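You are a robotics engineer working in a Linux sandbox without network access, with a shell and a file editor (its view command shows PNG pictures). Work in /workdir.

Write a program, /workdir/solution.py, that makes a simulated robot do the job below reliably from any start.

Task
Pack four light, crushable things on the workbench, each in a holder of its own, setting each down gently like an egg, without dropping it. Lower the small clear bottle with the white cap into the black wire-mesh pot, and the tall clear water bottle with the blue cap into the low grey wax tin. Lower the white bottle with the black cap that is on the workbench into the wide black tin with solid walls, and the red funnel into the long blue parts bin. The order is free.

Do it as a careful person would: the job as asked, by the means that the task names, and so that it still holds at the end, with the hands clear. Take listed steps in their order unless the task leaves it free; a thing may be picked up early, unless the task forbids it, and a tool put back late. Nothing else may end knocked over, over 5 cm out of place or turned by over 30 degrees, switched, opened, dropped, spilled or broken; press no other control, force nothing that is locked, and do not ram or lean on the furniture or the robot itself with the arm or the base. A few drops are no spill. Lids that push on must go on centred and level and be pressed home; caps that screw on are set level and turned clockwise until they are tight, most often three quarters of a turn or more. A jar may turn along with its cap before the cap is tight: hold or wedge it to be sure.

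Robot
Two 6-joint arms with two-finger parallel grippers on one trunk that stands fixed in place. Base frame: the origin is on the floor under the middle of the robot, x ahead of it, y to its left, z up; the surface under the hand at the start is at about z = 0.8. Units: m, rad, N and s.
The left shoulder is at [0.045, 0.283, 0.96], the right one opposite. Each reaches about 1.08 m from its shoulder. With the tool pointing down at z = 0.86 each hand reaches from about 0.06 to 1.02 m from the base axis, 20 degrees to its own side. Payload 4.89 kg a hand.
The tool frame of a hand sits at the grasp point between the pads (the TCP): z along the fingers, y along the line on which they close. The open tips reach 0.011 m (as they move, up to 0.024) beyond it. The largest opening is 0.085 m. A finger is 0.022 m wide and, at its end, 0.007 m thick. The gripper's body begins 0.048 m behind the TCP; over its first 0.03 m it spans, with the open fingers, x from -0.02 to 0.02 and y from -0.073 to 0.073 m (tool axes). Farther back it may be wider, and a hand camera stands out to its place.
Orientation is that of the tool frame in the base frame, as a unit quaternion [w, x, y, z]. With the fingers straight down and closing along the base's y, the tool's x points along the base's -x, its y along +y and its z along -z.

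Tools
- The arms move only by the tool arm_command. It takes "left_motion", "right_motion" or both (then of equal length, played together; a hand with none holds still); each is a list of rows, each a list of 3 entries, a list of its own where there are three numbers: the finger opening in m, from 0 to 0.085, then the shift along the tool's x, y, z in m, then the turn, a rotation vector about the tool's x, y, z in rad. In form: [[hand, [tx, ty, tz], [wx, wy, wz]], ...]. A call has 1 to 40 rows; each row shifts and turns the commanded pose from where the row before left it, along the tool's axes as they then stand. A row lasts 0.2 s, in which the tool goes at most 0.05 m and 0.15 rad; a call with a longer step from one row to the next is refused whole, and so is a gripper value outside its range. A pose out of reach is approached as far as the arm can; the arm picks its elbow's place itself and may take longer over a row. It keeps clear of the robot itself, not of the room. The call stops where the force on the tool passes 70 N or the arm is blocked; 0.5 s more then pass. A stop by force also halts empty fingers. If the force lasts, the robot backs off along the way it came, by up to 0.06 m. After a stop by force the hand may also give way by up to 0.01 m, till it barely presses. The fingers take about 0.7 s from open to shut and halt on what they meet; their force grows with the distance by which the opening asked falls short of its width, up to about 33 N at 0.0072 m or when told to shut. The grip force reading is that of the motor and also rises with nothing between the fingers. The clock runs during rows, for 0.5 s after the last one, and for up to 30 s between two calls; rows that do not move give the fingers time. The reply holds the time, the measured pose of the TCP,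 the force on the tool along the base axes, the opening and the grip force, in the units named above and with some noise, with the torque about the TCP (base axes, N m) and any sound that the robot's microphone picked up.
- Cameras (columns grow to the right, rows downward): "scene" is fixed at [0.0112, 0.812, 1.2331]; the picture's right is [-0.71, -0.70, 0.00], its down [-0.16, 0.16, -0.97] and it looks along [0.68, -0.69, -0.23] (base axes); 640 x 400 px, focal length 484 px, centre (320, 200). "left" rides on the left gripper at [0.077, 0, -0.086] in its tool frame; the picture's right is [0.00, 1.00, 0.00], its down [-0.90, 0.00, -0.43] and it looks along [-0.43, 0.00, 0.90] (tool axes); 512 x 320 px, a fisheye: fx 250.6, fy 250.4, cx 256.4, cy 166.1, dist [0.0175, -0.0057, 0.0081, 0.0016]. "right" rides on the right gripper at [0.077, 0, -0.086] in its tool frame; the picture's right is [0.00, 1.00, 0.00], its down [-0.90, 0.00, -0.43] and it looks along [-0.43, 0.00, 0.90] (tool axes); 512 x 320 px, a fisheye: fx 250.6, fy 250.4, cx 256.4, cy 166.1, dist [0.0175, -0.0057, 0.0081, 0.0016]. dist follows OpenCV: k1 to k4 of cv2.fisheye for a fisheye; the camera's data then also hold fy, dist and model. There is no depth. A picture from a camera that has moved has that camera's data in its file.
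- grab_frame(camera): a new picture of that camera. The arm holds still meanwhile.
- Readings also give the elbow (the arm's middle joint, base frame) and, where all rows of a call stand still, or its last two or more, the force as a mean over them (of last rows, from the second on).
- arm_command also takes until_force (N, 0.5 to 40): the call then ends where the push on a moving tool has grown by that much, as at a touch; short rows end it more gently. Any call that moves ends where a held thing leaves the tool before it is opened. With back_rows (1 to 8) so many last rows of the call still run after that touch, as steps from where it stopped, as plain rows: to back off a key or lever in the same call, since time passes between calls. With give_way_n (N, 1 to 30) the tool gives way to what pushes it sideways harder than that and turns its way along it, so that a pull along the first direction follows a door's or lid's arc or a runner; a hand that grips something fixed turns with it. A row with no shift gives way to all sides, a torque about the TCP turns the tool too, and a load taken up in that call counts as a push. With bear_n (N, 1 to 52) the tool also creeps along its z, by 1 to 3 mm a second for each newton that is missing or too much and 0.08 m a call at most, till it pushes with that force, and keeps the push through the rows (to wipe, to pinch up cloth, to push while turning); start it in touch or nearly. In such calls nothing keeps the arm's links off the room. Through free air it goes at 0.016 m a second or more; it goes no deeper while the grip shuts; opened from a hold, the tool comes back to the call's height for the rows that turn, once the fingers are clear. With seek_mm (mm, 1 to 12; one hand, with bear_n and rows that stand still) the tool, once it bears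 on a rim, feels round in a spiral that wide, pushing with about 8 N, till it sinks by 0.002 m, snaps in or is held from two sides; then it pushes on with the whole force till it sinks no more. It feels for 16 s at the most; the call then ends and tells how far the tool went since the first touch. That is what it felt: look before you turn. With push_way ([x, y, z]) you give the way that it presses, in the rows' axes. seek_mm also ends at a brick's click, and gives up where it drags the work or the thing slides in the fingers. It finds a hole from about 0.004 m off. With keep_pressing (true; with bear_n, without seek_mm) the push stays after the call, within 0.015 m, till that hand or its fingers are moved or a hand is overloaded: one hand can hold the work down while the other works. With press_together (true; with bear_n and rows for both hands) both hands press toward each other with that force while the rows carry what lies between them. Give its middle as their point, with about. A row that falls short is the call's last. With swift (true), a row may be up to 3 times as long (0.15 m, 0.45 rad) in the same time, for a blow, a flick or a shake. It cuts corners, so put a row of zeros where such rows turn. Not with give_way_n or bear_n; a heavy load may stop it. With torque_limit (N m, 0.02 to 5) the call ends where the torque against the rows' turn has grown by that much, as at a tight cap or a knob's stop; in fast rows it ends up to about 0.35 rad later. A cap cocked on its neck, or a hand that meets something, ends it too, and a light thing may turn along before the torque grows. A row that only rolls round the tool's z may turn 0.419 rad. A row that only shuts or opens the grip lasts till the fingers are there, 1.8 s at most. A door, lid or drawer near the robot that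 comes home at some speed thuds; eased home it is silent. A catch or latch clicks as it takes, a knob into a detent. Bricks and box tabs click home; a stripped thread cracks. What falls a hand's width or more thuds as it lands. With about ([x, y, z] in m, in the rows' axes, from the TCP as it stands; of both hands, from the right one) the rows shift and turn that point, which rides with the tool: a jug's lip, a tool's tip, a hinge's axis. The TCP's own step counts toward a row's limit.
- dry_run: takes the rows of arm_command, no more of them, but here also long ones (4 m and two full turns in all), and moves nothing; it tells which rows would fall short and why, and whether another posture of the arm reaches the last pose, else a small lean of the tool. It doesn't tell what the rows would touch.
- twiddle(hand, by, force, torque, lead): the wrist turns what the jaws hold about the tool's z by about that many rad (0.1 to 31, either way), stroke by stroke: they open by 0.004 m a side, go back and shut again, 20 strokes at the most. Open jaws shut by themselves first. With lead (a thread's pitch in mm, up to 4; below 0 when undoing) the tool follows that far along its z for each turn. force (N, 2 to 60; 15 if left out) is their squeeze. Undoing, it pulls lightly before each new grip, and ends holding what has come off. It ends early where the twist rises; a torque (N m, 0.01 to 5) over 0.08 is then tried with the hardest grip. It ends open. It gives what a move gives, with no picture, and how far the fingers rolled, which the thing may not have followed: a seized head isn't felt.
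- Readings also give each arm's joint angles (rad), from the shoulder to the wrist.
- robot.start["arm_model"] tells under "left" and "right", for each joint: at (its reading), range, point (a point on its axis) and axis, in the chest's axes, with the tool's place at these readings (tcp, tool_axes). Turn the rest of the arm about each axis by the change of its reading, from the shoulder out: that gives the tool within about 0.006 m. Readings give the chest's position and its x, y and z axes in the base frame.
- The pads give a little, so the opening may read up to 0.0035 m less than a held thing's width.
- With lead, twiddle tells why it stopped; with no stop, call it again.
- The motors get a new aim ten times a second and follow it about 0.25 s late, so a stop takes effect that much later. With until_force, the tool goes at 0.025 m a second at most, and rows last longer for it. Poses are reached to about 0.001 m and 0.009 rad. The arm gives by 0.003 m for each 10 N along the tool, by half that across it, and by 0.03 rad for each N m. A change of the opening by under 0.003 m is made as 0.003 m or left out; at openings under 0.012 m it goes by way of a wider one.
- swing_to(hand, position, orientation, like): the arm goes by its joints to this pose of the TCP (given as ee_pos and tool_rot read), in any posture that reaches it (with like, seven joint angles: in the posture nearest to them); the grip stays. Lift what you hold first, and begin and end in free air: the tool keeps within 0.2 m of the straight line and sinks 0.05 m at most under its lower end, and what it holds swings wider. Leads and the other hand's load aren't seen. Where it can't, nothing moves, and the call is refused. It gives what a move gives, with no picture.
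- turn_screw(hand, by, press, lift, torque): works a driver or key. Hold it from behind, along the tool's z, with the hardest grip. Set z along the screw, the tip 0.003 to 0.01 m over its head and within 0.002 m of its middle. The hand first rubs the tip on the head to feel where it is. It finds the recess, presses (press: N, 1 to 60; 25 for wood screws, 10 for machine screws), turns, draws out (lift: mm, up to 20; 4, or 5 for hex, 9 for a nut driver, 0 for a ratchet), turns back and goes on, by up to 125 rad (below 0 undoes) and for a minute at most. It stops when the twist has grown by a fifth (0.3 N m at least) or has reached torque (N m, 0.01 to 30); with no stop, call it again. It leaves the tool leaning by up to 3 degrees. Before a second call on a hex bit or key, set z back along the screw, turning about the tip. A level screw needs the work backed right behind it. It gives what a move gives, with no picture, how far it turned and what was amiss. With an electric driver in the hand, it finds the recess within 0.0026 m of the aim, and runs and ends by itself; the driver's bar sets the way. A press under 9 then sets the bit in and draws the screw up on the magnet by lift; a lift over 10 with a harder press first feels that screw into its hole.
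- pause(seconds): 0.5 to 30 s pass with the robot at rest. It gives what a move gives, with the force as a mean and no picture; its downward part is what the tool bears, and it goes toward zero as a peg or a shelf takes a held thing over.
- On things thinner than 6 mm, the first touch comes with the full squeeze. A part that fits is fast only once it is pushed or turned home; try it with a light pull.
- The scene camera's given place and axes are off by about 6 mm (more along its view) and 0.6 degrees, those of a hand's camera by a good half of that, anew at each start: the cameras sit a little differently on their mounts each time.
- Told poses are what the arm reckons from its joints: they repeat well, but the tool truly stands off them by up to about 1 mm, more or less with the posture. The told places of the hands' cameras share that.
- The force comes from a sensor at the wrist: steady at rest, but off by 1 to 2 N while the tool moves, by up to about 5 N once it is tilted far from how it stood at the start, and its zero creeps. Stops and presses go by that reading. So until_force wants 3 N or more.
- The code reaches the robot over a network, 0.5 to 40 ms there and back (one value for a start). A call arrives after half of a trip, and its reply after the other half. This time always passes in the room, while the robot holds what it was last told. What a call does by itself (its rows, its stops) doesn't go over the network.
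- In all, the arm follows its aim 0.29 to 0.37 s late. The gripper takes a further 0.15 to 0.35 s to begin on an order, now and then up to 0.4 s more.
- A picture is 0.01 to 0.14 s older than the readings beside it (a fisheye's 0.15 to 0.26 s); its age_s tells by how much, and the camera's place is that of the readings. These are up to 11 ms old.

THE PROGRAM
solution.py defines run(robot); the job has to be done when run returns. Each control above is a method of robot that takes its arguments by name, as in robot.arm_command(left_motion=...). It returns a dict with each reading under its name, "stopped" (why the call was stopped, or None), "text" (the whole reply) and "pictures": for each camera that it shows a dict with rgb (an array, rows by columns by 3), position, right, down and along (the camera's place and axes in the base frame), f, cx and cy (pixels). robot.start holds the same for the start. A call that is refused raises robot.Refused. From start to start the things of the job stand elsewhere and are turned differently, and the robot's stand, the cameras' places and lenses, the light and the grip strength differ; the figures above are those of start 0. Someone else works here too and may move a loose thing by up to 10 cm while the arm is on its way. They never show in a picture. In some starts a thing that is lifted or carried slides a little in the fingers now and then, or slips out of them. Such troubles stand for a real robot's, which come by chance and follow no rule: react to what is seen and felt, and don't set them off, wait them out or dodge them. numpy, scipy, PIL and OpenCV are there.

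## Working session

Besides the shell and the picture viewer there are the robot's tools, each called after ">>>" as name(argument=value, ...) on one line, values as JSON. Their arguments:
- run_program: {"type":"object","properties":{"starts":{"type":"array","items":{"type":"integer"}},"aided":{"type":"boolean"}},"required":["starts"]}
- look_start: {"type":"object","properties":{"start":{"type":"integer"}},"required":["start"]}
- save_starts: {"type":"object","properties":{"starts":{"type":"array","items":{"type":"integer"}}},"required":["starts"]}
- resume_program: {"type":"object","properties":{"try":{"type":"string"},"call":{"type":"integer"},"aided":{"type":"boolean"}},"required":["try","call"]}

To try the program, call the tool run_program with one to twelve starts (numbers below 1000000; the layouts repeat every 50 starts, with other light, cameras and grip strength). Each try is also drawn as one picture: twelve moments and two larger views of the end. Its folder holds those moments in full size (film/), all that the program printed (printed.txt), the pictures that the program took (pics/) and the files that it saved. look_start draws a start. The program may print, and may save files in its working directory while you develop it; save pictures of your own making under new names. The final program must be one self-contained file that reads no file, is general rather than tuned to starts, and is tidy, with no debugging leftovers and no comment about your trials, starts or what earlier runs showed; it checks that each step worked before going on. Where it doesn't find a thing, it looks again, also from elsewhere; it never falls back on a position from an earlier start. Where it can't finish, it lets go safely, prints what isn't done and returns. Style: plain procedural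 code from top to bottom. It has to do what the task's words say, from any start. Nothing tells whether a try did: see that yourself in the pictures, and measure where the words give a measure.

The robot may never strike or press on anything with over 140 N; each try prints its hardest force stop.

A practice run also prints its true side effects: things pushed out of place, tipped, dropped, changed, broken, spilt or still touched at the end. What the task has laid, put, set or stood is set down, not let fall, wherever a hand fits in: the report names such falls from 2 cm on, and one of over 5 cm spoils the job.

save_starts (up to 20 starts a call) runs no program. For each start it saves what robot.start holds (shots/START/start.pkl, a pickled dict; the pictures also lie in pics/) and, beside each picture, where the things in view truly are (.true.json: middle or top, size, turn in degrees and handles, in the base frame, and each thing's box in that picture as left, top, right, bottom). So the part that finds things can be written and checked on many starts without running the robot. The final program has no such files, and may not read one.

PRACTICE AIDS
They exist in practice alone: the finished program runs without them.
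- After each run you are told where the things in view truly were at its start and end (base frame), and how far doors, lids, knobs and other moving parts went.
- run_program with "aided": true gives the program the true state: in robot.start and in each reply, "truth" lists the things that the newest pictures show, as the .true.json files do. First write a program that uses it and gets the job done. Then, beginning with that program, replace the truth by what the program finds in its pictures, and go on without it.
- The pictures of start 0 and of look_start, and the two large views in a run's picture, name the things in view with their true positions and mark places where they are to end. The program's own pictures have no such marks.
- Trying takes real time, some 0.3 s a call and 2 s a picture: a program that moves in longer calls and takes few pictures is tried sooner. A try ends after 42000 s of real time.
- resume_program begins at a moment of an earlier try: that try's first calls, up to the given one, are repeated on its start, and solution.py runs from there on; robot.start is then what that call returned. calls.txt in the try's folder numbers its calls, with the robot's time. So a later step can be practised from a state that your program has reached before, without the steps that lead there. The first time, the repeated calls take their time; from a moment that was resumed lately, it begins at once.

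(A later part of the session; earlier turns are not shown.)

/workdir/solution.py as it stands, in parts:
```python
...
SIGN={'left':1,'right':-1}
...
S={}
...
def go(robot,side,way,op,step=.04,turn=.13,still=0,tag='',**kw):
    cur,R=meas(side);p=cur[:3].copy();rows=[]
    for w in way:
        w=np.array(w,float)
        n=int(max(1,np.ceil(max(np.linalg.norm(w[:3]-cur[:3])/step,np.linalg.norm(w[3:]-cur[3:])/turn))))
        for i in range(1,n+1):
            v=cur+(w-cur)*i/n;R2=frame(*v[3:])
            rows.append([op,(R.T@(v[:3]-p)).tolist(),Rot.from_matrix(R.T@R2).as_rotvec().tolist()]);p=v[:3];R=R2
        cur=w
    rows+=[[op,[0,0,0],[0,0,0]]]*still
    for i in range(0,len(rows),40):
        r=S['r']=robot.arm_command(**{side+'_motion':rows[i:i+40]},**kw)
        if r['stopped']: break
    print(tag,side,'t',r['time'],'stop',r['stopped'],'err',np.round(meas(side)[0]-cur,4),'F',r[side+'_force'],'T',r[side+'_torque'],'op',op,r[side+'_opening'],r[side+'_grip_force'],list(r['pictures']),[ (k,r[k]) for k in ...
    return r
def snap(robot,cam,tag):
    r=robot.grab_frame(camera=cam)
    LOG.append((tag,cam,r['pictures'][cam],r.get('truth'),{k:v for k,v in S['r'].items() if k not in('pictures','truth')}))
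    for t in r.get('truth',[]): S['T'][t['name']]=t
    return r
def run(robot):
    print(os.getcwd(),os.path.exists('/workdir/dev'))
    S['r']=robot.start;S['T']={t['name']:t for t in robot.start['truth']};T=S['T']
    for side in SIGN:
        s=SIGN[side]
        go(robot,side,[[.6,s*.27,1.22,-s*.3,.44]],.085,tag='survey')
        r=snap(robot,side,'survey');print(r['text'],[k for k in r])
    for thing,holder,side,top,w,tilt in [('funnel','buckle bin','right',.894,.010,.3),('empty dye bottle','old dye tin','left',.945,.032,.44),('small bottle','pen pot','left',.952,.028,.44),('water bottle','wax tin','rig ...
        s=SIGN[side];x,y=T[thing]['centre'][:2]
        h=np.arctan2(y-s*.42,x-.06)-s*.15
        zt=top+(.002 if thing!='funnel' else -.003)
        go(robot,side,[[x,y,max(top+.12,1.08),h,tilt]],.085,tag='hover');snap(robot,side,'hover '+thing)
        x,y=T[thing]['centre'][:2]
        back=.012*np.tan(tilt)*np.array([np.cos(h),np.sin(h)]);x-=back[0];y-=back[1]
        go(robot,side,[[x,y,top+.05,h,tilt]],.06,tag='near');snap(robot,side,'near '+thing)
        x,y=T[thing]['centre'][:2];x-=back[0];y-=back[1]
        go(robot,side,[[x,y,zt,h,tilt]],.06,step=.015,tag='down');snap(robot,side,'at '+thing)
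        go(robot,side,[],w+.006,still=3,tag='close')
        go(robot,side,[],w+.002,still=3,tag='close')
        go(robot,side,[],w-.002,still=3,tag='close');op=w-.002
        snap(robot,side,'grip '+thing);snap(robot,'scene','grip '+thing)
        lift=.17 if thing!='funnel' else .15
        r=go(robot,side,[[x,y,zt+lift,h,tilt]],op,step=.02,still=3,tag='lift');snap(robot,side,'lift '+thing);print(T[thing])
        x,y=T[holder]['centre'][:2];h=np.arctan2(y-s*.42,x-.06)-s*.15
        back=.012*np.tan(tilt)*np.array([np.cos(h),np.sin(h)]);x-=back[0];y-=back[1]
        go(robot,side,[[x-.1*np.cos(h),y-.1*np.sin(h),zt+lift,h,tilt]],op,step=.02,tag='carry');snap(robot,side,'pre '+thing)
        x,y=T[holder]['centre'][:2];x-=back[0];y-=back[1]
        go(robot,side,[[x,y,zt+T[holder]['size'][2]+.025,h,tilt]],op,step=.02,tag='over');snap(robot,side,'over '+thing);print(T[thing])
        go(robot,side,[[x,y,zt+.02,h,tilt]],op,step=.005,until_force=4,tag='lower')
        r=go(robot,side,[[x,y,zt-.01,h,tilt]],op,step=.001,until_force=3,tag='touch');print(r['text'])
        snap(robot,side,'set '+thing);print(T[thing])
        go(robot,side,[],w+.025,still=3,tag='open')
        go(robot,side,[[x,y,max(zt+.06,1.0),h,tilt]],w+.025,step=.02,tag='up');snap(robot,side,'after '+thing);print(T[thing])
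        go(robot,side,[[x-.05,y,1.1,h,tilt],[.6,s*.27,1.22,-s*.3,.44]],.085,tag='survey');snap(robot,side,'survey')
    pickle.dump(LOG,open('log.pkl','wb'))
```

View /workdir/dev/m.png

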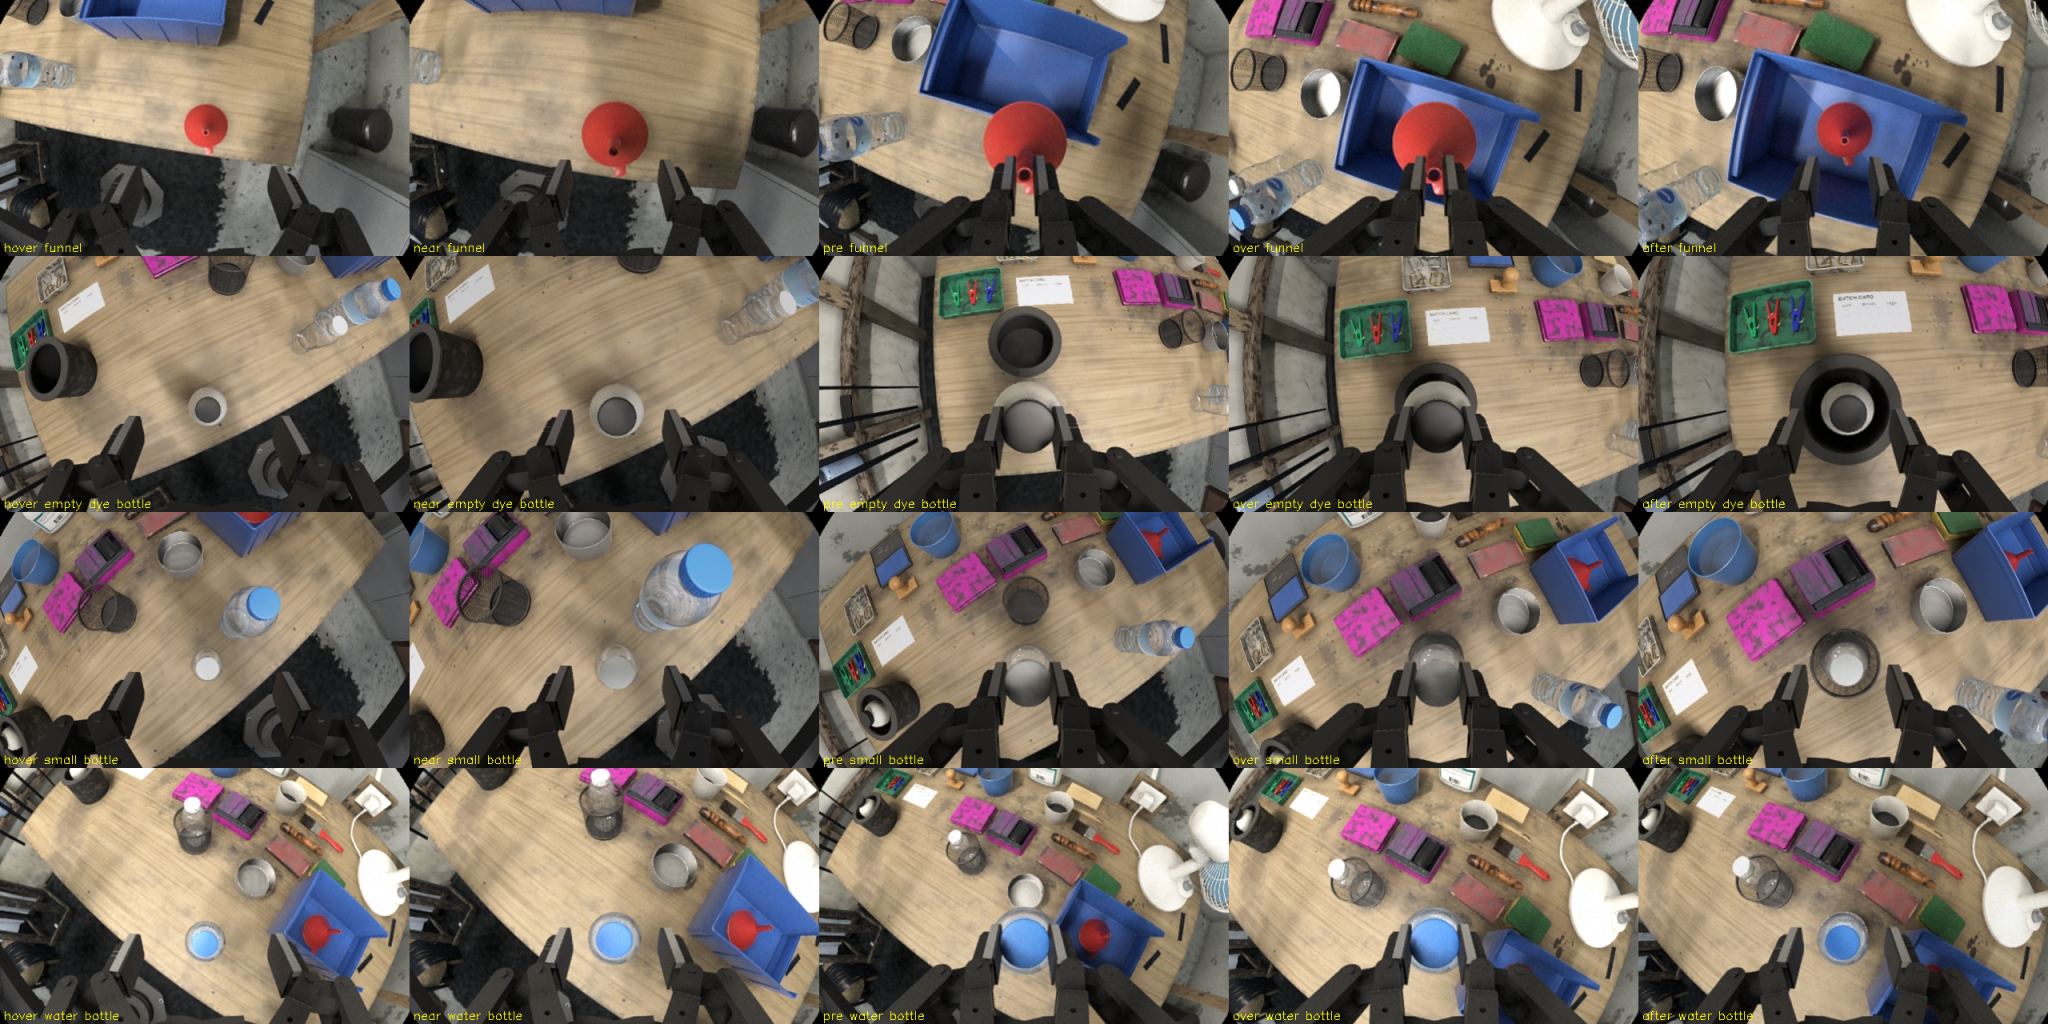

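```bash
cd /workdir; python3 - <<'E'
s=open('solution.py').read()
s=s.replace("S={}\n","S={}\n_f=open('trace.txt','w')\ndef print(*a): _f.write(' '.join(map(str,a))+'\\n');_f.flush()\n")
s=s.replace("""    for side in SIGN:
        s=SIGN[side]
        go(robot,side,[[.6,s*.27,1.22,-s*.3,.44]],.085,tag='survey')
        r=snap(robot,side,'survey');print(r['text'],[k for k in r])
""","""    for side in SIGN:
        s=SIGN[side]
        go(robot,side,[[.56,s*.30,1.22,-s*.2,.65]],.085,tag='survey')
    for side in SIGN:
        s=SIGN[side]
        go(robot,side,[[.56,s*.10,1.22,-s*.5,.65]],.085,tag='survey');snap(robot,side,'survey')
        go(robot,side,[[.56,s*.36,1.22,-s*.05,.65]],.085,tag='survey');snap(robot,side,'survey')
""")
s=s.replace("[.6,s*.27,1.22,-s*.3,.44]","[.56,s*.36,1.22,-s*.05,.65]")
s=s.replace(".010,.3)",".012,.35)").replace(".945,.032,.44",".945,.033,.5").replace(".028,.44",".028,.55").replace(".032,.6)",".032,.7)")
s=s.replace("        go(robot,side,[],w+.002,still=3,tag='close')\n","")
s=s.replace(";print(r['text'])","")
s=s.replace(",list(r['pictures']),[ (k,r[k]) for k in r if k not in robot.start])",",[ (k,r[k]) for k in r if k not in robot.start and 'joints' not in k and 'mean' not in k and 'stopped' not in k])")
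s=s.replace("    for t in r.get('truth',[]): S['T'][t['name']]=t","""    for t in r.get('truth',[]):
        o=S['T'].get(t['name'],t)
        if 'cap' not in t['name'] and t['name'] not in tag.split(' ',1)[-1:]*(tag.split()[0] not in('hover','near','at')) and np.linalg.norm(np.subtract(o['centre'],t['centre']))>.004: print('MOVED',tag,t['name'],o['centre'],t['centre'],t['tilt'])
        S['T'][t['name']]=t""")
open('solution.py','w').write(s)
E
```

```text
(no output)
```

>>> run_program(starts=[1,2,3,4,5,6,7,9,10,11,13,14], aided=true)

```text
start 1: the program crashed; ended at 22 s after 14 calls; force stops 0; side effects: none; picture: runs/003_start1/film.png
truly, at the start (base frame, m): empty dye bottle middle [0.61, 0.091, 0.871], turned 173.0 degrees; old dye tin middle [0.887, 0.42, 0.856], turned -83.0 degrees; small bottle middle [0.69, 0.286, 0.874], turned -129.0 degrees; pen pot middle [0.842, 0.044, 0.849], turned 12.0 degrees; water bottle middle [0.663, -0.059, 0.905], turned 59.0 degrees; wax tin middle [0.851, -0.097, 0.825], turned -100.0 degrees; funnel middle [0.687, -0.426, 0.847], turned -63.0 degrees; buckle bin middle [0.86, -0.3, 0.862], turned 0.0 degrees; bottle cap middle [0.69, 0.286, 0.945], turned -129.0 degrees; dye bottle cap middle [0.61, 0.091, 0.938], turned 173.0 degrees; bottle cap middle [0.663, -0.059, 1.006], turned 59.0 degrees
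truly, at the end (base frame, m): empty dye bottle middle [0.61, 0.091, 0.871], turned 173.0 degrees; old dye tin middle [0.887, 0.42, 0.856], turned -83.0 degrees; small bottle middle [0.69, 0.286, 0.874], turned -129.0 degrees; pen pot middle [0.842, 0.044, 0.849], turned 12.0 degrees; water bottle middle [0.663, -0.059, 0.905], turned 59.0 degrees; wax tin middle [0.851, -0.097, 0.825], turned -100.0 degrees; funnel middle [0.687, -0.426, 0.847], turned -63.0 degrees; buckle bin middle [0.86, -0.3, 0.862], turned 0.0 degrees; leather offcut middle [0.89, -0.5, 0.801], its own corners [[0.92, -0.521, 0.801], [0.926, -0.503, 0.801], [0.86, -0.479, 0.801], [0.854, -0.497, 0.801]], 100% lying open; bottle cap middle [0.69, 0.286, 0.945], turned -129.0 degrees; bottle cap middle [0.663, -0.059, 1.006], turned 59.0 degrees; sponge middle [0.99, -0.25, 0.816]; dye bottle cap middle [0.61, 0.091, 0.938], turned 173.0 degrees; leather offcut middle [1.03, -0.56, 0.801], its own corners [[1.076, -0.558, 0.801], [1.071, -0.539, 0.801], [0.984, -0.562, 0.801], [0.989, -0.581, 0.801]], 100% lying open; sanding block middle [0.98, -0.13, 0.808], turned 84.0 degrees
truly, parts that move: desk fan vanes turns from 0 (shut) to 180 (open) degrees: 0 at the start, 0 to 0 on the way, 0 at the end
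Traceback (most recent call last):
  File "solution.py", line 59, in run
    go(robot,side,[[x,y,top+.05,h,tilt]],.06,tag='near');snap(robot,side,'near '+thing)
                                                         ~~~~^^^^^^^^^^^^^^^^^^^^^^^^^^
  File "solution.py", line 39, in snap
    if 'cap' not in t['name'] and t['name'] not in tag.split(' ',1)[-1:]*(tag.split()[0] not in('hover','near','at')) and np.linalg.norm(np.subtract(o['centre'],t['centre']))>.004: print('MOVED',tag,t['name'],o['centre'],t['centre'],t['tilt'])
                                                                                                                                                                                                                                         ~^^^^^^^^
KeyError: 'tilt'

start 2: the program crashed; ended at 22 s after 14 calls; force stops 0; side effects: none; picture: runs/003_start2/film.png
truly, at the start (base frame, m): empty dye bottle middle [0.709, 0.428, 0.871], turned 63.0 degrees; old dye tin middle [0.856, 0.389, 0.856], turned -9.0 degrees; small bottle middle [0.631, 0.11, 0.874], turned 93.0 degrees; pen pot middle [0.849, 0.075, 0.849], turned -131.0 degrees; water bottle middle [0.634, -0.01, 0.905], turned -13.0 degrees; wax tin middle [0.842, -0.061, 0.825], turned 0.0 degrees; funnel middle [0.655, -0.41, 0.847], turned -83.0 degrees; buckle bin middle [0.86, -0.3, 0.862], turned 0.0 degrees; bottle cap middle [0.631, 0.11, 0.945], turned 93.0 degrees; bottle cap middle [0.634, -0.01, 1.006], turned -13.0 degrees; dye bottle cap middle [0.709, 0.428, 0.938], turned 63.0 degrees
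truly, at the end (base frame, m): empty dye bottle middle [0.709, 0.428, 0.871], turned 63.0 degrees; old dye tin middle [0.856, 0.389, 0.856], turned -9.0 degrees; small bottle middle [0.631, 0.11, 0.874], turned 93.0 degrees; pen pot middle [0.849, 0.075, 0.849], turned -131.0 degrees; water bottle middle [0.634, -0.01, 0.905], turned -13.0 degrees; wax tin middle [0.842, -0.061, 0.825], turned 0.0 degrees; funnel middle [0.655, -0.41, 0.847], turned -83.0 degrees; buckle bin middle [0.86, -0.3, 0.862], turned 0.0 degrees; leather offcut middle [0.89, -0.5, 0.801], its own corners [[0.92, -0.521, 0.801], [0.926, -0.503, 0.801], [0.86, -0.479, 0.801], [0.854, -0.497, 0.801]], 100% lying open; dye bottle cap middle [0.709, 0.428, 0.938], turned 63.0 degrees; bottle cap middle [0.631, 0.11, 0.945], turned 93.0 degrees; sponge middle [0.99, -0.25, 0.816]; bottle cap middle [0.634, -0.01, 1.006], turned -13.0 degrees; leather offcut middle [1.03, -0.56, 0.801], its own corners [[1.076, -0.558, 0.801], [1.071, -0.539, 0.801], [0.984, -0.562, 0.801], [0.989, -0.581, 0.801]], 100% lying open
Traceback (most recent call last):
  File "solution.py", line 59, in run
    go(robot,side,[[x,y,top+.05,h,tilt]],.06,tag='near');snap(robot,side,'near '+thing)
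                                                         ~~~~^^^^^^^^^^^^^^^^^^^^^^^^^^
  File "solution.py", line 39, in snap
    if 'cap' not in t['name'] and t['name'] not in tag.split(' ',1)[-1:]*(tag.split()[0] not in('hover','near','at')) and np.linalg.norm(np.subtract(o['centre'],t['centre']))>.004: print('MOVED',tag,t['name'],o['centre'],t['centre'],t['tilt'])
                                                                                                                                                                                                                                         ~^^^^^^^^
KeyError: 'tilt'

start 3: the program crashed; ended at 23 s after 14 calls; force stops 0; side effects: none; picture: runs/003_start3/film.png
truly, at the start (base frame, m): empty dye bottle middle [0.663, 0.225, 0.871], turned -168.0 degrees; old dye tin middle [0.872, 0.41, 0.856], turned -10.0 degrees; small bottle middle [0.763, 0.348, 0.874], turned -83.0 degrees; pen pot middle [0.875, 0.132, 0.849], turned 16.0 degrees; water bottle middle [0.653, -0.05, 0.905], turned 122.0 degrees; wax tin middle [0.85, -0.024, 0.825], turned 171.0 degrees; funnel middle [0.651, -0.389, 0.847], turned -19.0 degrees; buckle bin middle [0.86, -0.25, 0.862], turned 0.0 degrees; bottle cap middle [0.653, -0.05, 1.006], turned 122.0 degrees; dye bottle cap middle [0.663, 0.225, 0.938], turned -168.0 degrees
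truly, at the end (base frame, m): empty dye bottle middle [0.663, 0.225, 0.871], turned -168.0 degrees; old dye tin middle [0.872, 0.41, 0.856], turned -10.0 degrees; small bottle middle [0.763, 0.348, 0.874], turned -83.0 degrees; pen pot middle [0.875, 0.132, 0.849], turned 16.0 degrees; water bottle middle [0.653, -0.05, 0.905], turned 122.0 degrees; wax tin middle [0.85, -0.024, 0.825], turned 171.0 degrees; funnel middle [0.651, -0.389, 0.847], turned -19.0 degrees; buckle bin middle [0.86, -0.25, 0.862], turned 0.0 degrees; leather offcut middle [0.89, -0.45, 0.801], its own corners [[0.92, -0.471, 0.801], [0.926, -0.453, 0.801], [0.86, -0.429, 0.801], [0.854, -0.447, 0.801]], 100% lying open; dye bottle cap middle [0.663, 0.225, 0.938], turned -168.0 degrees; bottle cap middle [0.763, 0.348, 0.945], turned -83.0 degrees; bottle cap middle [0.653, -0.05, 1.006], turned 122.0 degrees; sponge middle [0.99, -0.2, 0.816]; leather offcut middle [1.03, -0.51, 0.801], its own corners [[1.076, -0.508, 0.801], [1.071, -0.489, 0.801], [0.984, -0.512, 0.801], [0.989, -0.531, 0.801]], 100% lying open
Traceback (most recent call last):
  File "solution.py", line 59, in run
    go(robot,side,[[x,y,top+.05,h,tilt]],.06,tag='near');snap(robot,side,'near '+thing)
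                                                         ~~~~^^^^^^^^^^^^^^^^^^^^^^^^^^
  File "solution.py", line 39, in snap
    if 'cap' not in t['name'] and t['name'] not in tag.split(' ',1)[-1:]*(tag.split()[0] not in('hover','near','at')) and np.linalg.norm(np.subtract(o['centre'],t['centre']))>.004: print('MOVED',tag,t['name'],o['centre'],t['centre'],t['tilt'])
                                                                                                                                                                                                                                         ~^^^^^^^^
KeyError: 'tilt'

start 4: the program crashed; ended at 47 s after 29 calls; force stops 0; side effects: funnel is still touched; picture: runs/003_start4/film.png
truly, at the start (base frame, m): empty dye bottle middle [0.695, 0.193, 0.871], turned -57.0 degrees; old dye tin middle [0.873, 0.32, 0.856], turned -16.0 degrees; small bottle middle [0.615, 0.052, 0.874], turned -89.0 degrees; pen pot middle [0.883, 0.148, 0.849], turned 5.0 degrees; water bottle middle [0.63, -0.125, 0.905], turned -5.0 degrees; wax tin middle [0.841, 0.025, 0.825], turned 86.0 degrees; funnel middle [0.708, -0.028, 0.847], turned -170.0 degrees; buckle bin middle [0.86, -0.3, 0.862], turned 0.0 degrees; bottle cap middle [0.63, -0.125, 1.006], turned -5.0 degrees; dye bottle cap middle [0.695, 0.193, 0.938], turned -57.0 degrees; bottle cap middle [0.615, 0.052, 0.945], turned -89.0 degrees
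truly, at the end (base frame, m): empty dye bottle middle [0.695, 0.193, 0.871], turned -57.0 degrees; old dye tin middle [0.873, 0.32, 0.856], turned -16.0 degrees; small bottle middle [0.615, 0.052, 0.874], turned -89.0 degrees; pen pot middle [0.883, 0.148, 0.849], turned 5.0 degrees; water bottle middle [0.63, -0.125, 0.905], turned -5.0 degrees; wax tin middle [0.841, 0.025, 0.825], turned 86.0 degrees; funnel middle [0.858, -0.297, 0.851], turned 168.0 degrees; buckle bin middle [0.86, -0.3, 0.863], turned 0.0 degrees; sponge middle [0.99, -0.25, 0.816]; leather offcut middle [0.89, -0.5, 0.801], its own corners [[0.92, -0.521, 0.801], [0.926, -0.503, 0.801], [0.86, -0.479, 0.801], [0.854, -0.497, 0.801]], 100% lying open; sanding block middle [0.98, -0.13, 0.808], turned 84.0 degrees; wooden edge slicker middle [1.048, -0.14, 0.813], turned 92.0 degrees; dye brush middle [1.115, -0.185, 0.806], turned 88.0 degrees; bottle cap middle [0.63, -0.125, 1.006], turned -5.0 degrees; desk fan middle [1.135, -0.43, 0.999], turned 0.0 degrees; leather offcut middle [1.03, -0.56, 0.801], its own corners [[1.076, -0.558, 0.801], [1.071, -0.539, 0.801], [0.984, -0.562, 0.801], [0.989, -0.581, 0.801]], 100% lying open
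truly, parts that move: dye roller turns from 0 (shut) to 360 (open) degrees: -0 at the start, -0 to -0 on the way, -0 at the end; roller box flap turns from 0 (shut) to 115 (open) degrees: -0 at the start, -0 to -0 on the way, -0 at the end; desk fan vanes turns from 0 (shut) to 180 (open) degrees: 0 at the start, 0 to 0 on the way, 0 at the end
Traceback (most recent call last):
  File "solution.py", line 74, in run
    snap(robot,side,'set '+thing);print(T[thing])
    ~~~~^^^^^^^^^^^^^^^^^^^^^^^^^
  File "solution.py", line 39, in snap
    if 'cap' not in t['name'] and t['name'] not in tag.split(' ',1)[-1:]*(tag.split()[0] not in('hover','near','at')) and np.linalg.norm(np.subtract(o['centre'],t['centre']))>.004: print('MOVED',tag,t['name'],o['centre'],t['centre'],t['tilt'])
                                                                                                                                                                                                                                         ~^^^^^^^^
KeyError: 'tilt'

start 5: the program crashed; ended at 45 s after 29 calls; force stops 0; side effects: funnel is still touched; picture: runs/003_start5/film.png
truly, at the start (base frame, m): empty dye bottle middle [0.712, 0.448, 0.871], turned -19.0 degrees; old dye tin middle [0.845, 0.311, 0.856], turned -71.0 degrees; small bottle middle [0.628, 0.104, 0.874], turned -55.0 degrees; pen pot middle [0.872, 0.151, 0.849], turned -8.0 degrees; water bottle middle [0.779, -0.037, 0.905], turned -178.0 degrees; wax tin middle [0.875, -0.039, 0.825], turned 175.0 degrees; funnel middle [0.707, -0.275, 0.847], turned 89.0 degrees; buckle bin middle [0.86, -0.3, 0.862], turned 0.0 degrees; bottle cap middle [0.628, 0.104, 0.945], turned -55.0 degrees;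 bottle cap middle [0.779, -0.037, 1.006], turned -178.0 degrees; dye bottle cap middle [0.712, 0.448, 0.938], turned -19.0 degrees
truly, at the end (base frame, m): empty dye bottle middle [0.712, 0.448, 0.871], turned -19.0 degrees; old dye tin middle [0.845, 0.311, 0.856], turned -71.0 degrees; small bottle middle [0.628, 0.104, 0.874], turned -55.0 degrees; pen pot middle [0.872, 0.151, 0.849], turned -8.0 degrees; water bottle middle [0.779, -0.037, 0.905], turned -178.0 degrees; wax tin middle [0.875, -0.039, 0.825], turned 175.0 degrees; funnel middle [0.859, -0.294, 0.851], turned 85.0 degrees; buckle bin middle [0.86, -0.3, 0.863], turned 0.0 degrees; sponge middle [0.99, -0.25, 0.816]; leather offcut middle [0.89, -0.5, 0.801], its own corners [[0.92, -0.521, 0.801], [0.926, -0.503, 0.801], [0.86, -0.479, 0.801], [0.854, -0.497, 0.801]], 100% lying open; sanding block middle [0.98, -0.13, 0.808], turned 84.0 degrees; wooden edge slicker middle [1.048, -0.14, 0.813], turned 92.0 degrees; bottle cap middle [0.779, -0.037, 1.006], turned -178.0 degrees; dye brush middle [1.115, -0.185, 0.806], turned 88.0 degrees; desk fan middle [1.135, -0.43, 0.999], turned 0.0 degrees; leather offcut middle [1.03, -0.56, 0.801], its own corners [[1.076, -0.558, 0.801], [1.071, -0.539, 0.801], [0.984, -0.562, 0.801], [0.989, -0.581, 0.801]], 100% lying open
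truly, parts that move: dye roller turns from 0 (shut) to 360 (open) degrees: -0 at the start, -0 to -0 on the way, -0 at the end; desk fan vanes turns from 0 (shut) to 180 (open) degrees: 0 at the start, 0 to 0 on the way, 0 at the end
Traceback (most recent call last):
  File "solution.py", line 74, in run
    snap(robot,side,'set '+thing);print(T[thing])
    ~~~~^^^^^^^^^^^^^^^^^^^^^^^^^
  File "solution.py", line 39, in snap
    if 'cap' not in t['name'] and t['name'] not in tag.split(' ',1)[-1:]*(tag.split()[0] not in('hover','near','at')) and np.linalg.norm(np.subtract(o['centre'],t['centre']))>.004: print('MOVED',tag,t['name'],o['centre'],t['centre'],t['tilt'])
                                                                                                                                                                                                                                         ~^^^^^^^^
KeyError: 'tilt'

start 6: the program crashed; ended at 24 s after 16 calls; force stops 0; side effects: none; picture: runs/003_start6/film.png
truly, at the start (base frame, m): empty dye bottle middle [0.609, 0.164, 0.871], turned 159.0 degrees; old dye tin middle [0.855, 0.227, 0.856], turned -107.0 degrees; small bottle middle [0.63, 0.033, 0.874], turned 107.0 degrees; pen pot middle [0.875, 0.08, 0.849], turned -118.0 degrees; water bottle middle [0.655, -0.125, 0.905], turned -99.0 degrees; wax tin middle [0.861, -0.06, 0.825], turned 131.0 degrees; funnel middle [0.653, -0.395, 0.847], turned -98.0 degrees; buckle bin middle [0.86, -0.35, 0.862], turned 0.0 degrees; bottle cap middle [0.655, -0.125, 1.006], turned -99.0 degrees; dye bottle cap middle [0.609, 0.164, 0.938], turned 159.0 degrees; bottle cap middle [0.63, 0.033, 0.945], turned 107.0 degrees
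truly, at the end (base frame, m): empty dye bottle middle [0.609, 0.164, 0.871], turned 159.0 degrees; old dye tin middle [0.855, 0.227, 0.856], turned -107.0 degrees; small bottle middle [0.63, 0.033, 0.874], turned 107.0 degrees; pen pot middle [0.875, 0.08, 0.849], turned -118.0 degrees; water bottle middle [0.655, -0.125, 0.905], turned -99.0 degrees; wax tin middle [0.861, -0.06, 0.825], turned 131.0 degrees; funnel middle [0.653, -0.395, 0.847], turned -98.0 degrees; buckle bin middle [0.86, -0.35, 0.862], turned 0.0 degrees; bottle cap middle [0.655, -0.125, 1.006], turned -99.0 degrees; leather offcut middle [0.89, -0.55, 0.801], its own corners [[0.92, -0.571, 0.801], [0.926, -0.553, 0.801], [0.86, -0.529, 0.801], [0.854, -0.547, 0.801]], 100% lying open; dye bottle cap middle [0.609, 0.164, 0.938], turned 159.0 degrees; sponge middle [0.99, -0.3, 0.816]; sanding block middle [0.98, -0.18, 0.808], turned 84.0 degrees; bottle cap middle [0.63, 0.033, 0.945], turned 107.0 degrees; leather offcut middle [1.03, -0.61, 0.801], its own corners [[1.076, -0.608, 0.801], [1.071, -0.589, 0.801], [0.984, -0.612, 0.801], [0.989, -0.631, 0.801]], 100% lying open
Traceback (most recent call last):
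  File "solution.py", line 61, in run
    go(robot,side,[[x,y,zt,h,tilt]],.06,step=.015,tag='down');snap(robot,side,'at '+thing)
                                                              ~~~~^^^^^^^^^^^^^^^^^^^^^^^^
  File "solution.py", line 39, in snap
    if 'cap' not in t['name'] and t['name'] not in tag.split(' ',1)[-1:]*(tag.split()[0] not in('hover','near','at')) and np.linalg.norm(np.subtract(o['centre'],t['centre']))>.004: print('MOVED',tag,t['name'],o['centre'],t['centre'],t['tilt'])
                                                                                                                                                                                                                                         ~^^^^^^^^
KeyError: 'tilt'

start 7: the program crashed; ended at 45 s after 29 calls; force stops 0; side effects: funnel is still touched; picture: runs/003_start7/film.png
truly, at the start (base frame, m): empty dye bottle middle [0.612, 0.284, 0.871], turned -161.0 degrees; old dye tin middle [0.851, 0.174, 0.856], turned 178.0 degrees; small bottle middle [0.636, 0.103, 0.874], turned 18.0 degrees; pen pot middle [0.88, 0.05, 0.849], turned 0.0 degrees; water bottle middle [0.713, -0.051, 0.905], turned -4.0 degrees; wax tin middle [0.846, -0.073, 0.825], turned 94.0 degrees; funnel middle [0.725, -0.158, 0.847], turned 9.0 degrees; buckle bin middle [0.86, -0.35, 0.862], turned 0.0 degrees; bottle cap middle [0.636, 0.103, 0.945], turned 18.0 degrees; dye bottle cap middle [0.612, 0.284, 0.938], turned -161.0 degrees; bottle cap middle [0.713, -0.051, 1.006], turned -4.0 degrees
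truly, at the end (base frame, m): empty dye bottle middle [0.612, 0.284, 0.871], turned -161.0 degrees; old dye tin middle [0.851, 0.174, 0.856], turned 178.0 degrees; small bottle middle [0.636, 0.103, 0.874], turned 18.0 degrees; pen pot middle [0.88, 0.05, 0.849], turned 0.0 degrees; water bottle middle [0.713, -0.051, 0.905], turned -4.0 degrees; wax tin middle [0.846, -0.073, 0.825], turned 94.0 degrees; funnel middle [0.861, -0.352, 0.851], turned -7.0 degrees; buckle bin middle [0.86, -0.35, 0.863], turned 0.0 degrees; sponge middle [0.99, -0.3, 0.816]; leather offcut middle [0.89, -0.55, 0.801], its own corners [[0.92, -0.571, 0.801], [0.926, -0.553, 0.801], [0.86, -0.529, 0.801], [0.854, -0.547, 0.801]], 100% lying open; sanding block middle [0.98, -0.18, 0.808], turned 84.0 degrees; wooden edge slicker middle [1.048, -0.19, 0.813], turned 92.0 degrees; dye bottle cap middle [0.612, 0.284, 0.938], turned -161.0 degrees; dye brush middle [1.115, -0.235, 0.806], turned 88.0 degrees; desk fan middle [1.135, -0.48, 0.999], turned 0.0 degrees; leather offcut middle [1.03, -0.61, 0.801], its own corners [[1.076, -0.608, 0.801], [1.071, -0.589, 0.801], [0.984, -0.612, 0.801], [0.989, -0.631, 0.801]], 100% lying open
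truly, parts that move: dye roller turns from 0 (shut) to 360 (open) degrees: -0 at the start, -0 to -0 on the way, -0 at the end; roller box flap turns from 0 (shut) to 115 (open) degrees: -0 at the start, -0 to -0 on the way, -0 at the end; desk fan vanes turns from 0 (shut) to 180 (open) degrees: 0 at the start, 0 to 0 on the way, 0 at the end
Traceback (most recent call last):
  File "solution.py", line 74, in run
    snap(robot,side,'set '+thing);print(T[thing])
    ~~~~^^^^^^^^^^^^^^^^^^^^^^^^^
  File "solution.py", line 39, in snap
    if 'cap' not in t['name'] and t['name'] not in tag.split(' ',1)[-1:]*(tag.split()[0] not in('hover','near','at')) and np.linalg.norm(np.subtract(o['centre'],t['centre']))>.004: print('MOVED',tag,t['name'],o['centre'],t['centre'],t['tilt'])
                                                                                                                                                                                                                                         ~^^^^^^^^
KeyError: 'tilt'

start 9: the program crashed; ended at 25 s after 14 calls; force stops 0; side effects: none; picture: runs/003_start9/film.png
truly, at the start (base frame, m): empty dye bottle middle [0.712, 0.032, 0.871], turned 82.0 degrees; old dye tin middle [0.899, 0.285, 0.856], turned 33.0 degrees; small bottle middle [0.683, 0.285, 0.874], turned 146.0 degrees; pen pot middle [0.919, 0.043, 0.849], turned -60.0 degrees; water bottle middle [0.795, -0.078, 0.905], turned -91.0 degrees; wax tin middle [0.93, -0.07, 0.825], turned 0.0 degrees; funnel middle [0.738, -0.329, 0.847], turned -44.0 degrees; buckle bin middle [0.91, -0.3, 0.862], turned 0.0 degrees; bottle cap middle [0.795, -0.078, 1.006], turned -91.0 degrees; bottle cap middle [0.683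, 0.285, 0.945], turned 146.0 degrees; dye bottle cap middle [0.712, 0.032, 0.938], turned 82.0 degrees
truly, at the end (base frame, m): empty dye bottle middle [0.712, 0.032, 0.871], turned 82.0 degrees; old dye tin middle [0.899, 0.285, 0.856], turned 33.0 degrees; small bottle middle [0.683, 0.285, 0.874], turned 146.0 degrees; pen pot middle [0.919, 0.043, 0.849], turned -60.0 degrees; water bottle middle [0.795, -0.078, 0.905], turned -91.0 degrees; wax tin middle [0.93, -0.07, 0.825], turned 0.0 degrees; funnel middle [0.738, -0.329, 0.847], turned -44.0 degrees; buckle bin middle [0.91, -0.3, 0.862], turned 0.0 degrees; bottle cap middle [0.795, -0.078, 1.006], turned -91.0 degrees; leather offcut middle [0.94, -0.5, 0.801], its own corners [[0.97, -0.521, 0.801], [0.976, -0.503, 0.801], [0.91, -0.479, 0.801], [0.904, -0.497, 0.801]], 100% lying open; bottle cap middle [0.683, 0.285, 0.945], turned 146.0 degrees; sponge middle [1.04, -0.25, 0.816]; dye bottle cap middle [0.712, 0.032, 0.938], turned 82.0 degrees; sanding block middle [1.03, -0.13, 0.808], turned 84.0 degrees; wooden edge slicker middle [1.098, -0.14, 0.813], turned 92.0 degrees; leather offcut middle [1.08, -0.56, 0.801], its own corners [[1.126, -0.558, 0.801], [1.121, -0.539, 0.801], [1.034, -0.562, 0.801], [1.039, -0.581, 0.801]], 100% lying open
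Traceback (most recent call last):
  File "solution.py", line 59, in run
    go(robot,side,[[x,y,top+.05,h,tilt]],.06,tag='near');snap(robot,side,'near '+thing)
                                                         ~~~~^^^^^^^^^^^^^^^^^^^^^^^^^^
  File "solution.py", line 39, in snap
    if 'cap' not in t['name'] and t['name'] not in tag.split(' ',1)[-1:]*(tag.split()[0] not in('hover','near','at')) and np.linalg.norm(np.subtract(o['centre'],t['centre']))>.004: print('MOVED',tag,t['name'],o['centre'],t['centre'],t['tilt'])
                                                                                                                                                                                                                                         ~^^^^^^^^
KeyError: 'tilt'

start 10: the program crashed; ended at 55 s after 38 calls; force stops 0; side effects: none; picture: runs/003_start10/film.png
truly, at the start (base frame, m): empty dye bottle middle [0.673, 0.451, 0.871], turned 14.0 degrees; old dye tin middle [0.872, 0.415, 0.856], turned 95.0 degrees; small bottle middle [0.761, 0.083, 0.874], turned -85.0 degrees; pen pot middle [0.869, 0.266, 0.849], turned 147.0 degrees; water bottle middle [0.819, -0.068, 0.905], turned -3.0 degrees; wax tin middle [0.879, 0.036, 0.825], turned 102.0 degrees; funnel middle [0.672, -0.196, 0.847], turned -17.0 degrees; buckle bin middle [0.86, -0.25, 0.862], turned 0.0 degrees; dye bottle cap middle [0.673, 0.451, 0.938], turned 14.0 degrees; bottle cap middle [0.761, 0.083, 0.945], turned -85.0 degrees; bottle cap middle [0.819, -0.068, 1.006], turned -3.0 degrees
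truly, at the end (base frame, m): empty dye bottle middle [0.673, 0.451, 0.871], turned 14.0 degrees; old dye tin middle [0.872, 0.415, 0.856], turned 95.0 degrees; small bottle middle [0.761, 0.083, 0.874], turned -85.0 degrees; pen pot middle [0.869, 0.266, 0.849], turned 147.0 degrees; water bottle middle [0.819, -0.068, 0.905], turned -3.0 degrees; wax tin middle [0.879, 0.036, 0.825], turned 102.0 degrees; funnel middle [0.649, -0.28, 0.847], turned -13.0 degrees; buckle bin middle [0.86, -0.25, 0.862], turned 0.0 degrees; dye bottle cap middle [0.673, 0.451, 0.938], turned 14.0 degrees; batch card middle [0.99, 0.46, 0.8], its own corners [[0.952, 0.524, 0.8], [0.952, 0.396, 0.8], [1.028, 0.396, 0.8], [1.028, 0.523, 0.8]], 100% lying open; bottle cap middle [0.761, 0.083, 0.945], turned -85.0 degrees; peg jaw middle [0.993, 0.58, 0.81], turned to -0.0 degrees (shut 0.0, open 27.0); clothes peg middle [0.996, 0.585, 0.81], turned -119.0 degrees; peg jaw middle [0.994, 0.62, 0.81], turned to -0.0 degrees (shut 0.0, open 27.0); clothes peg middle [0.996, 0.625, 0.81], turned -109.0 degrees; peg tray middle [0.995, 0.63, 0.812], turned 0.0 degrees
truly, parts that move: dye roller turns from 0 (shut) to 360 (open) degrees: -0 at the start, -0 to -0 on the way, -0 at the end; desk fan vanes turns from 0 (shut) to 180 (open) degrees: 0 at the start, 0 to 0 on the way, 0 at the end; peg jaw turns from 0 (shut) to 27 (open) degrees: -0 at the start, -0 to -0 on the way, -0 at the end; peg jaw turns from 0 (shut) to 27 (open) degrees: -0 at the start, -0 to -0 on the way, -0 at the end; peg jaw turns from 0 (shut) to 27 (open) degrees: -0 at the start, -0 to -0 on the way, -0 at the end
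Traceback (most recent call last):
  File "solution.py", line 59, in run
    go(robot,side,[[x,y,top+.05,h,tilt]],.06,tag='near');snap(robot,side,'near '+thing)
                                                         ~~~~^^^^^^^^^^^^^^^^^^^^^^^^^^
  File "solution.py", line 39, in snap
    if 'cap' not in t['name'] and t['name'] not in tag.split(' ',1)[-1:]*(tag.split()[0] not in('hover','near','at')) and np.linalg.norm(np.subtract(o['centre'],t['centre']))>.004: print('MOVED',tag,t['name'],o['centre'],t['centre'],t['tilt'])
                                                                                                                                                                                                                                         ~^^^^^^^^
KeyError: 'tilt'

start 11: the program crashed; ended at 25 s after 16 calls; force stops 0; side effects: none; picture: runs/003_start11/film.png
truly, at the start (base frame, m): empty dye bottle middle [0.797, 0.283, 0.871], turned -170.0 degrees; old dye tin middle [0.924, 0.348, 0.856], turned 109.0 degrees; small bottle middle [0.641, 0.067, 0.874], turned -167.0 degrees; pen pot middle [0.926, 0.067, 0.849], turned 114.0 degrees; water bottle middle [0.758, -0.083, 0.905], turned -88.0 degrees; wax tin middle [0.906, -0.153, 0.825], turned -54.0 degrees; funnel middle [0.711, -0.393, 0.847], turned 72.0 degrees; buckle bin middle [0.91, -0.35, 0.862], turned 0.0 degrees; bottle cap middle [0.641, 0.067, 0.945], turned -167.0 degrees; bottle cap middle [0.758, -0.083, 1.006], turned -88.0 degrees; dye bottle cap middle [0.797, 0.283, 0.938], turned -170.0 degrees
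truly, at the end (base frame, m): empty dye bottle middle [0.797, 0.283, 0.871], turned -170.0 degrees; old dye tin middle [0.924, 0.348, 0.856], turned 109.0 degrees; small bottle middle [0.641, 0.067, 0.874], turned -167.0 degrees; pen pot middle [0.926, 0.067, 0.849], turned 114.0 degrees; water bottle middle [0.758, -0.083, 0.905], turned -88.0 degrees; wax tin middle [0.906, -0.153, 0.825], turned -54.0 degrees; funnel middle [0.711, -0.393, 0.847], turned 72.0 degrees; buckle bin middle [0.91, -0.35, 0.862], turned 0.0 degrees; leather offcut middle [0.94, -0.55, 0.801], its own corners [[0.97, -0.571, 0.801], [0.976, -0.553, 0.801], [0.91, -0.529, 0.801], [0.904, -0.547, 0.801]], 100% lying open; bottle cap middle [0.758, -0.083, 1.006], turned -88.0 degrees; sponge middle [1.04, -0.3, 0.816]; dye bottle cap middle [0.797, 0.283, 0.938], turned -170.0 degrees; sanding block middle [1.03, -0.18, 0.808], turned 84.0 degrees; bottle cap middle [0.641, 0.067, 0.945], turned -167.0 degrees; leather offcut middle [1.08, -0.61, 0.801], its own corners [[1.126, -0.608, 0.801], [1.121, -0.589, 0.801], [1.034, -0.612, 0.801], [1.039, -0.631, 0.801]], 100% lying open
Traceback (most recent call last):
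  File "solution.py", line 61, in run
    go(robot,side,[[x,y,zt,h,tilt]],.06,step=.015,tag='down');snap(robot,side,'at '+thing)
                                                              ~~~~^^^^^^^^^^^^^^^^^^^^^^^^
  File "solution.py", line 39, in snap
    if 'cap' not in t['name'] and t['name'] not in tag.split(' ',1)[-1:]*(tag.split()[0] not in('hover','near','at')) and np.linalg.norm(np.subtract(o['centre'],t['centre']))>.004: print('MOVED',tag,t['name'],o['centre'],t['centre'],t['tilt'])
                                                                                                                                                                                                                                         ~^^^^^^^^
KeyError: 'tilt'

start 13: the program crashed; ended at 22 s after 14 calls; force stops 0; side effects: none; picture: runs/003_start13/film.png
truly, at the start (base frame, m): empty dye bottle middle [0.744, 0.454, 0.871], turned -62.0 degrees; old dye tin middle [0.863, 0.339, 0.856], turned 3.0 degrees; small bottle middle [0.754, 0.315, 0.874], turned -47.0 degrees; pen pot middle [0.87, 0.14, 0.849], turned 97.0 degrees; water bottle middle [0.609, -0.099, 0.905], turned -13.0 degrees; wax tin middle [0.869, -0.072, 0.825], turned 63.0 degrees; funnel middle [0.688, -0.39, 0.847], turned 172.0 degrees; buckle bin middle [0.86, -0.3, 0.862], turned 0.0 degrees; bottle cap middle [0.609, -0.099, 1.006], turned -13.0 degrees; bottle cap middle [0.754, 0.315, 0.945], turned -47.0 degrees; dye bottle cap middle [0.744, 0.454, 0.938], turned -62.0 degrees
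truly, at the end (base frame, m): empty dye bottle middle [0.744, 0.454, 0.871], turned -62.0 degrees; old dye tin middle [0.863, 0.339, 0.856], turned 3.0 degrees; small bottle middle [0.754, 0.315, 0.874], turned -47.0 degrees; pen pot middle [0.87, 0.14, 0.849], turned 97.0 degrees; water bottle middle [0.609, -0.099, 0.905], turned -13.0 degrees; wax tin middle [0.869, -0.072, 0.825], turned 63.0 degrees; funnel middle [0.688, -0.39, 0.847], turned 172.0 degrees; buckle bin middle [0.86, -0.3, 0.862], turned 0.0 degrees; leather offcut middle [0.89, -0.5, 0.801], its own corners [[0.92, -0.521, 0.801], [0.926, -0.503, 0.801], [0.86, -0.479, 0.801], [0.854, -0.497, 0.801]], 100% lying open; bottle cap middle [0.609, -0.099, 1.006], turned -13.0 degrees; bottle cap middle [0.754, 0.315, 0.945], turned -47.0 degrees; dye bottle cap middle [0.744, 0.454, 0.938], turned -62.0 degrees; sponge middle [0.99, -0.25, 0.816]; leather offcut middle [1.03, -0.56, 0.801], its own corners [[1.076, -0.558, 0.801], [1.071, -0.539, 0.801], [0.984, -0.562, 0.801], [0.989, -0.581, 0.801]], 100% lying open; sanding block middle [0.98, -0.13, 0.808], turned 84.0 degrees
Traceback (most recent call last):
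  File "solution.py", line 59, in run
    go(robot,side,[[x,y,top+.05,h,tilt]],.06,tag='near');snap(robot,side,'near '+thing)
                                                         ~~~~^^^^^^^^^^^^^^^^^^^^^^^^^^
  File "solution.py", line 39, in snap
    if 'cap' not in t['name'] and t['name'] not in tag.split(' ',1)[-1:]*(tag.split()[0] not in('hover','near','at')) and np.linalg.norm(np.subtract(o['centre'],t['centre']))>.004: print('MOVED',tag,t['name'],o['centre'],t['centre'],t['tilt'])
                                                                                                                                                                                                                                         ~^^^^^^^^
KeyError: 'tilt'

start 14: the program crashed; ended at 59 s after 40 calls; force stops 0; side effects: none; picture: runs/003_start14/film.png
truly, at the start (base frame, m): empty dye bottle middle [0.704, 0.322, 0.871], turned 101.0 degrees; old dye tin middle [0.914, 0.393, 0.856], turned -51.0 degrees; small bottle middle [0.733, 0.07, 0.874], turned -29.0 degrees; pen pot middle [0.897, 0.225, 0.849], turned 84.0 degrees; water bottle middle [0.75, -0.087, 0.905], turned 111.0 degrees; wax tin middle [0.899, -0.058, 0.825], turned -146.0 degrees; funnel middle [0.717, -0.234, 0.847], turned -91.0 degrees; buckle bin middle [0.91, -0.3, 0.862], turned 0.0 degrees; dye bottle cap middle [0.704, 0.322, 0.938], turned 101.0 degrees; bottle cap middle [0.75, -0.087, 1.006], turned 111.0 degrees; bottle cap middle [0.733, 0.07, 0.945], turned -29.0 degrees
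truly, at the end (base frame, m): empty dye bottle middle [0.704, 0.322, 0.871], turned 101.0 degrees; old dye tin middle [0.914, 0.393, 0.856], turned -51.0 degrees; small bottle middle [0.733, 0.07, 0.874], turned -29.0 degrees; pen pot middle [0.897, 0.225, 0.849], turned 84.0 degrees; water bottle middle [0.75, -0.087, 0.905], turned 111.0 degrees; wax tin middle [0.899, -0.058, 0.825], turned -146.0 degrees; funnel middle [0.911, -0.307, 0.851], turned -99.0 degrees; buckle bin middle [0.91, -0.3, 0.863], turned 0.0 degrees; dye bottle cap middle [0.704, 0.322, 0.938], turned 101.0 degrees; bottle cap middle [0.733, 0.07, 0.945], turned -29.0 degrees; batch card middle [1.04, 0.41, 0.8], its own corners [[1.002, 0.474, 0.8], [1.002, 0.346, 0.8], [1.078, 0.346, 0.8], [1.078, 0.473, 0.8]], 100% lying open; bottle cap middle [0.75, -0.087, 1.006], turned 111.0 degrees; roller box lid middle [1.05, 0.165, 0.81], turned -86.0 degrees; rubber stamp middle [1.125, 0.3, 0.839], turned 90.0 degrees; peg jaw middle [1.044, 0.57, 0.81], turned to -0.0 degrees (shut 0.0, open 27.0)
truly, parts that move: dye roller turns from 0 (shut) to 360 (open) degrees: -0 at the start, -0 to -0 on the way, -0 at the end; desk fan vanes turns from 0 (shut) to 180 (open) degrees: 0 at the start, 0 to 0 on the way, 0 at the end; peg jaw turns from 0 (shut) to 27 (open) degrees: -0 at the start, -0 to -0 on the way, -0 at the end
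Traceback (most recent call last):
  File "solution.py", line 61, in run
    go(robot,side,[[x,y,zt,h,tilt]],.06,step=.015,tag='down');snap(robot,side,'at '+thing)
                                                              ~~~~^^^^^^^^^^^^^^^^^^^^^^^^
  File "solution.py", line 39, in snap
    if 'cap' not in t['name'] and t['name'] not in tag.split(' ',1)[-1:]*(tag.split()[0] not in('hover','near','at')) and np.linalg.norm(np.subtract(o['centre'],t['centre']))>.004: print('MOVED',tag,t['name'],o['centre'],t['centre'],t['tilt'])
                                                                                                                                                                                                                                         ~^^^^^^^^
KeyError: 'tilt'
```

```bash
cd /workdir; cat > dev/tr.sh <<'E'
sed -e 's/the force on the tool changed.*tool got//' -e "s/'size[^]]*], //" -e 's/err \[[^]]*\]//' -e 's/T \[[^]]*\]//' -e 's/; the commanded pose[^F]*//' -e 's/stop None//' $1 | cut -c1-170
E
sh dev/tr.sh runs/003_start10/trace.txt | grep -v survey; grep -H -E "MOVED|left the" runs/003_*/trace.txt | cut -c1-150
sed -i "s/if 'cap' not in t\['name'\] and/if 'cap' not in t['name'] and 'tilt' in t and/" solution.py; sed -i "s/^def run(robot):/def run(robot):\n    import traceback\n    try: run2(robot)\n    except Exception: print(traceback.format_exc())\n    pickle.dump(LOG,open('log.pkl','wb'))\ndef run2(robot):/" solution.py
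```

```text
/workdir/runs/003_start10 True
hover right t 20.8   F [-1.8, -1.7, 1.5]  op 0.085 0.0851 0.1 []
near right t 22.3   F [-0.5, -1.1, 1.7]  op 0.06 0.0603 0.1 []
MOVED near funnel funnel [0.672, -0.196, 0.847] [0.659, -0.244, 0.847] 0
down right t 23.9   F [-0.8, -0.6, 1.5]  op 0.06 0.0603 0.1 []
MOVED at funnel funnel [0.659, -0.244, 0.847] [0.649, -0.28, 0.847] 0
close right t 25.7   F [-1.0, -0.7, 1.6]  op 0.018000000000000002 0.0185 0.1 []
close right t 27.1   F [-0.7, -0.3, 1.8]  op 0.01 0.0104 0.0 []
lift right t 30.0   F [-0.8, -1.6, 0.7]  op 0.01 0.0104 0.1 []
{'name': 'funnel', 'centre': [0.649, -0.28, 0.847], 'yaw': -13.0, 'tilt': 0, 'foot_top_z': [0.8, 0.894]}
carry right t 31.8   F [-1.7, -0.3, 1.4]  op 0.01 0.0104 0.0 []
over right t 33.5   F [-1.3, -1.1, 1.2]  op 0.01 0.0104 0.0 []
{'name': 'funnel', 'centre': [0.649, -0.28, 0.847], 'yaw': -13.0, 'tilt': 0, 'foot_top_z': [0.8, 0.894]}
lower right t 39.3   F [-0.9, -1.1, 1.8]  op 0.01 0.0104 0.1 []
touch right t 45.9   F [-0.6, -1.2, 2.0]  op 0.01 0.0104 0.1 []
{'name': 'funnel', 'centre': [0.649, -0.28, 0.847], 'yaw': -13.0, 'tilt': 0, 'foot_top_z': [0.8, 0.894]}
open right t 47.7   F [-1.1, -0.9, 2.3]  op 0.037000000000000005 0.0377 0.1 []
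up right t 49.5   F [-0.8, -1.5, 1.4]  op 0.037000000000000005 0.0377 0.1 []
{'name': 'funnel', 'centre': [0.649, -0.28, 0.847], 'yaw': -13.0, 'tilt': 0, 'foot_top_z': [0.8, 0.894]}
hover left t 54.2   F [1.1, -1.8, 0.0]  op 0.085 0.0851 0.1 []
near left t 55.4   F [1.4, -1.4, 0.2]  op 0.06 0.0603 0.0 []
runs/003_start10/trace.txt:MOVED near funnel funnel [0.672, -0.196, 0.847] [0.659, -0.244, 0.847] 0
runs/003_start10/trace.txt:MOVED at funnel funnel [0.659, -0.244, 0.847] [0.649, -0.28, 0.847] 0
```

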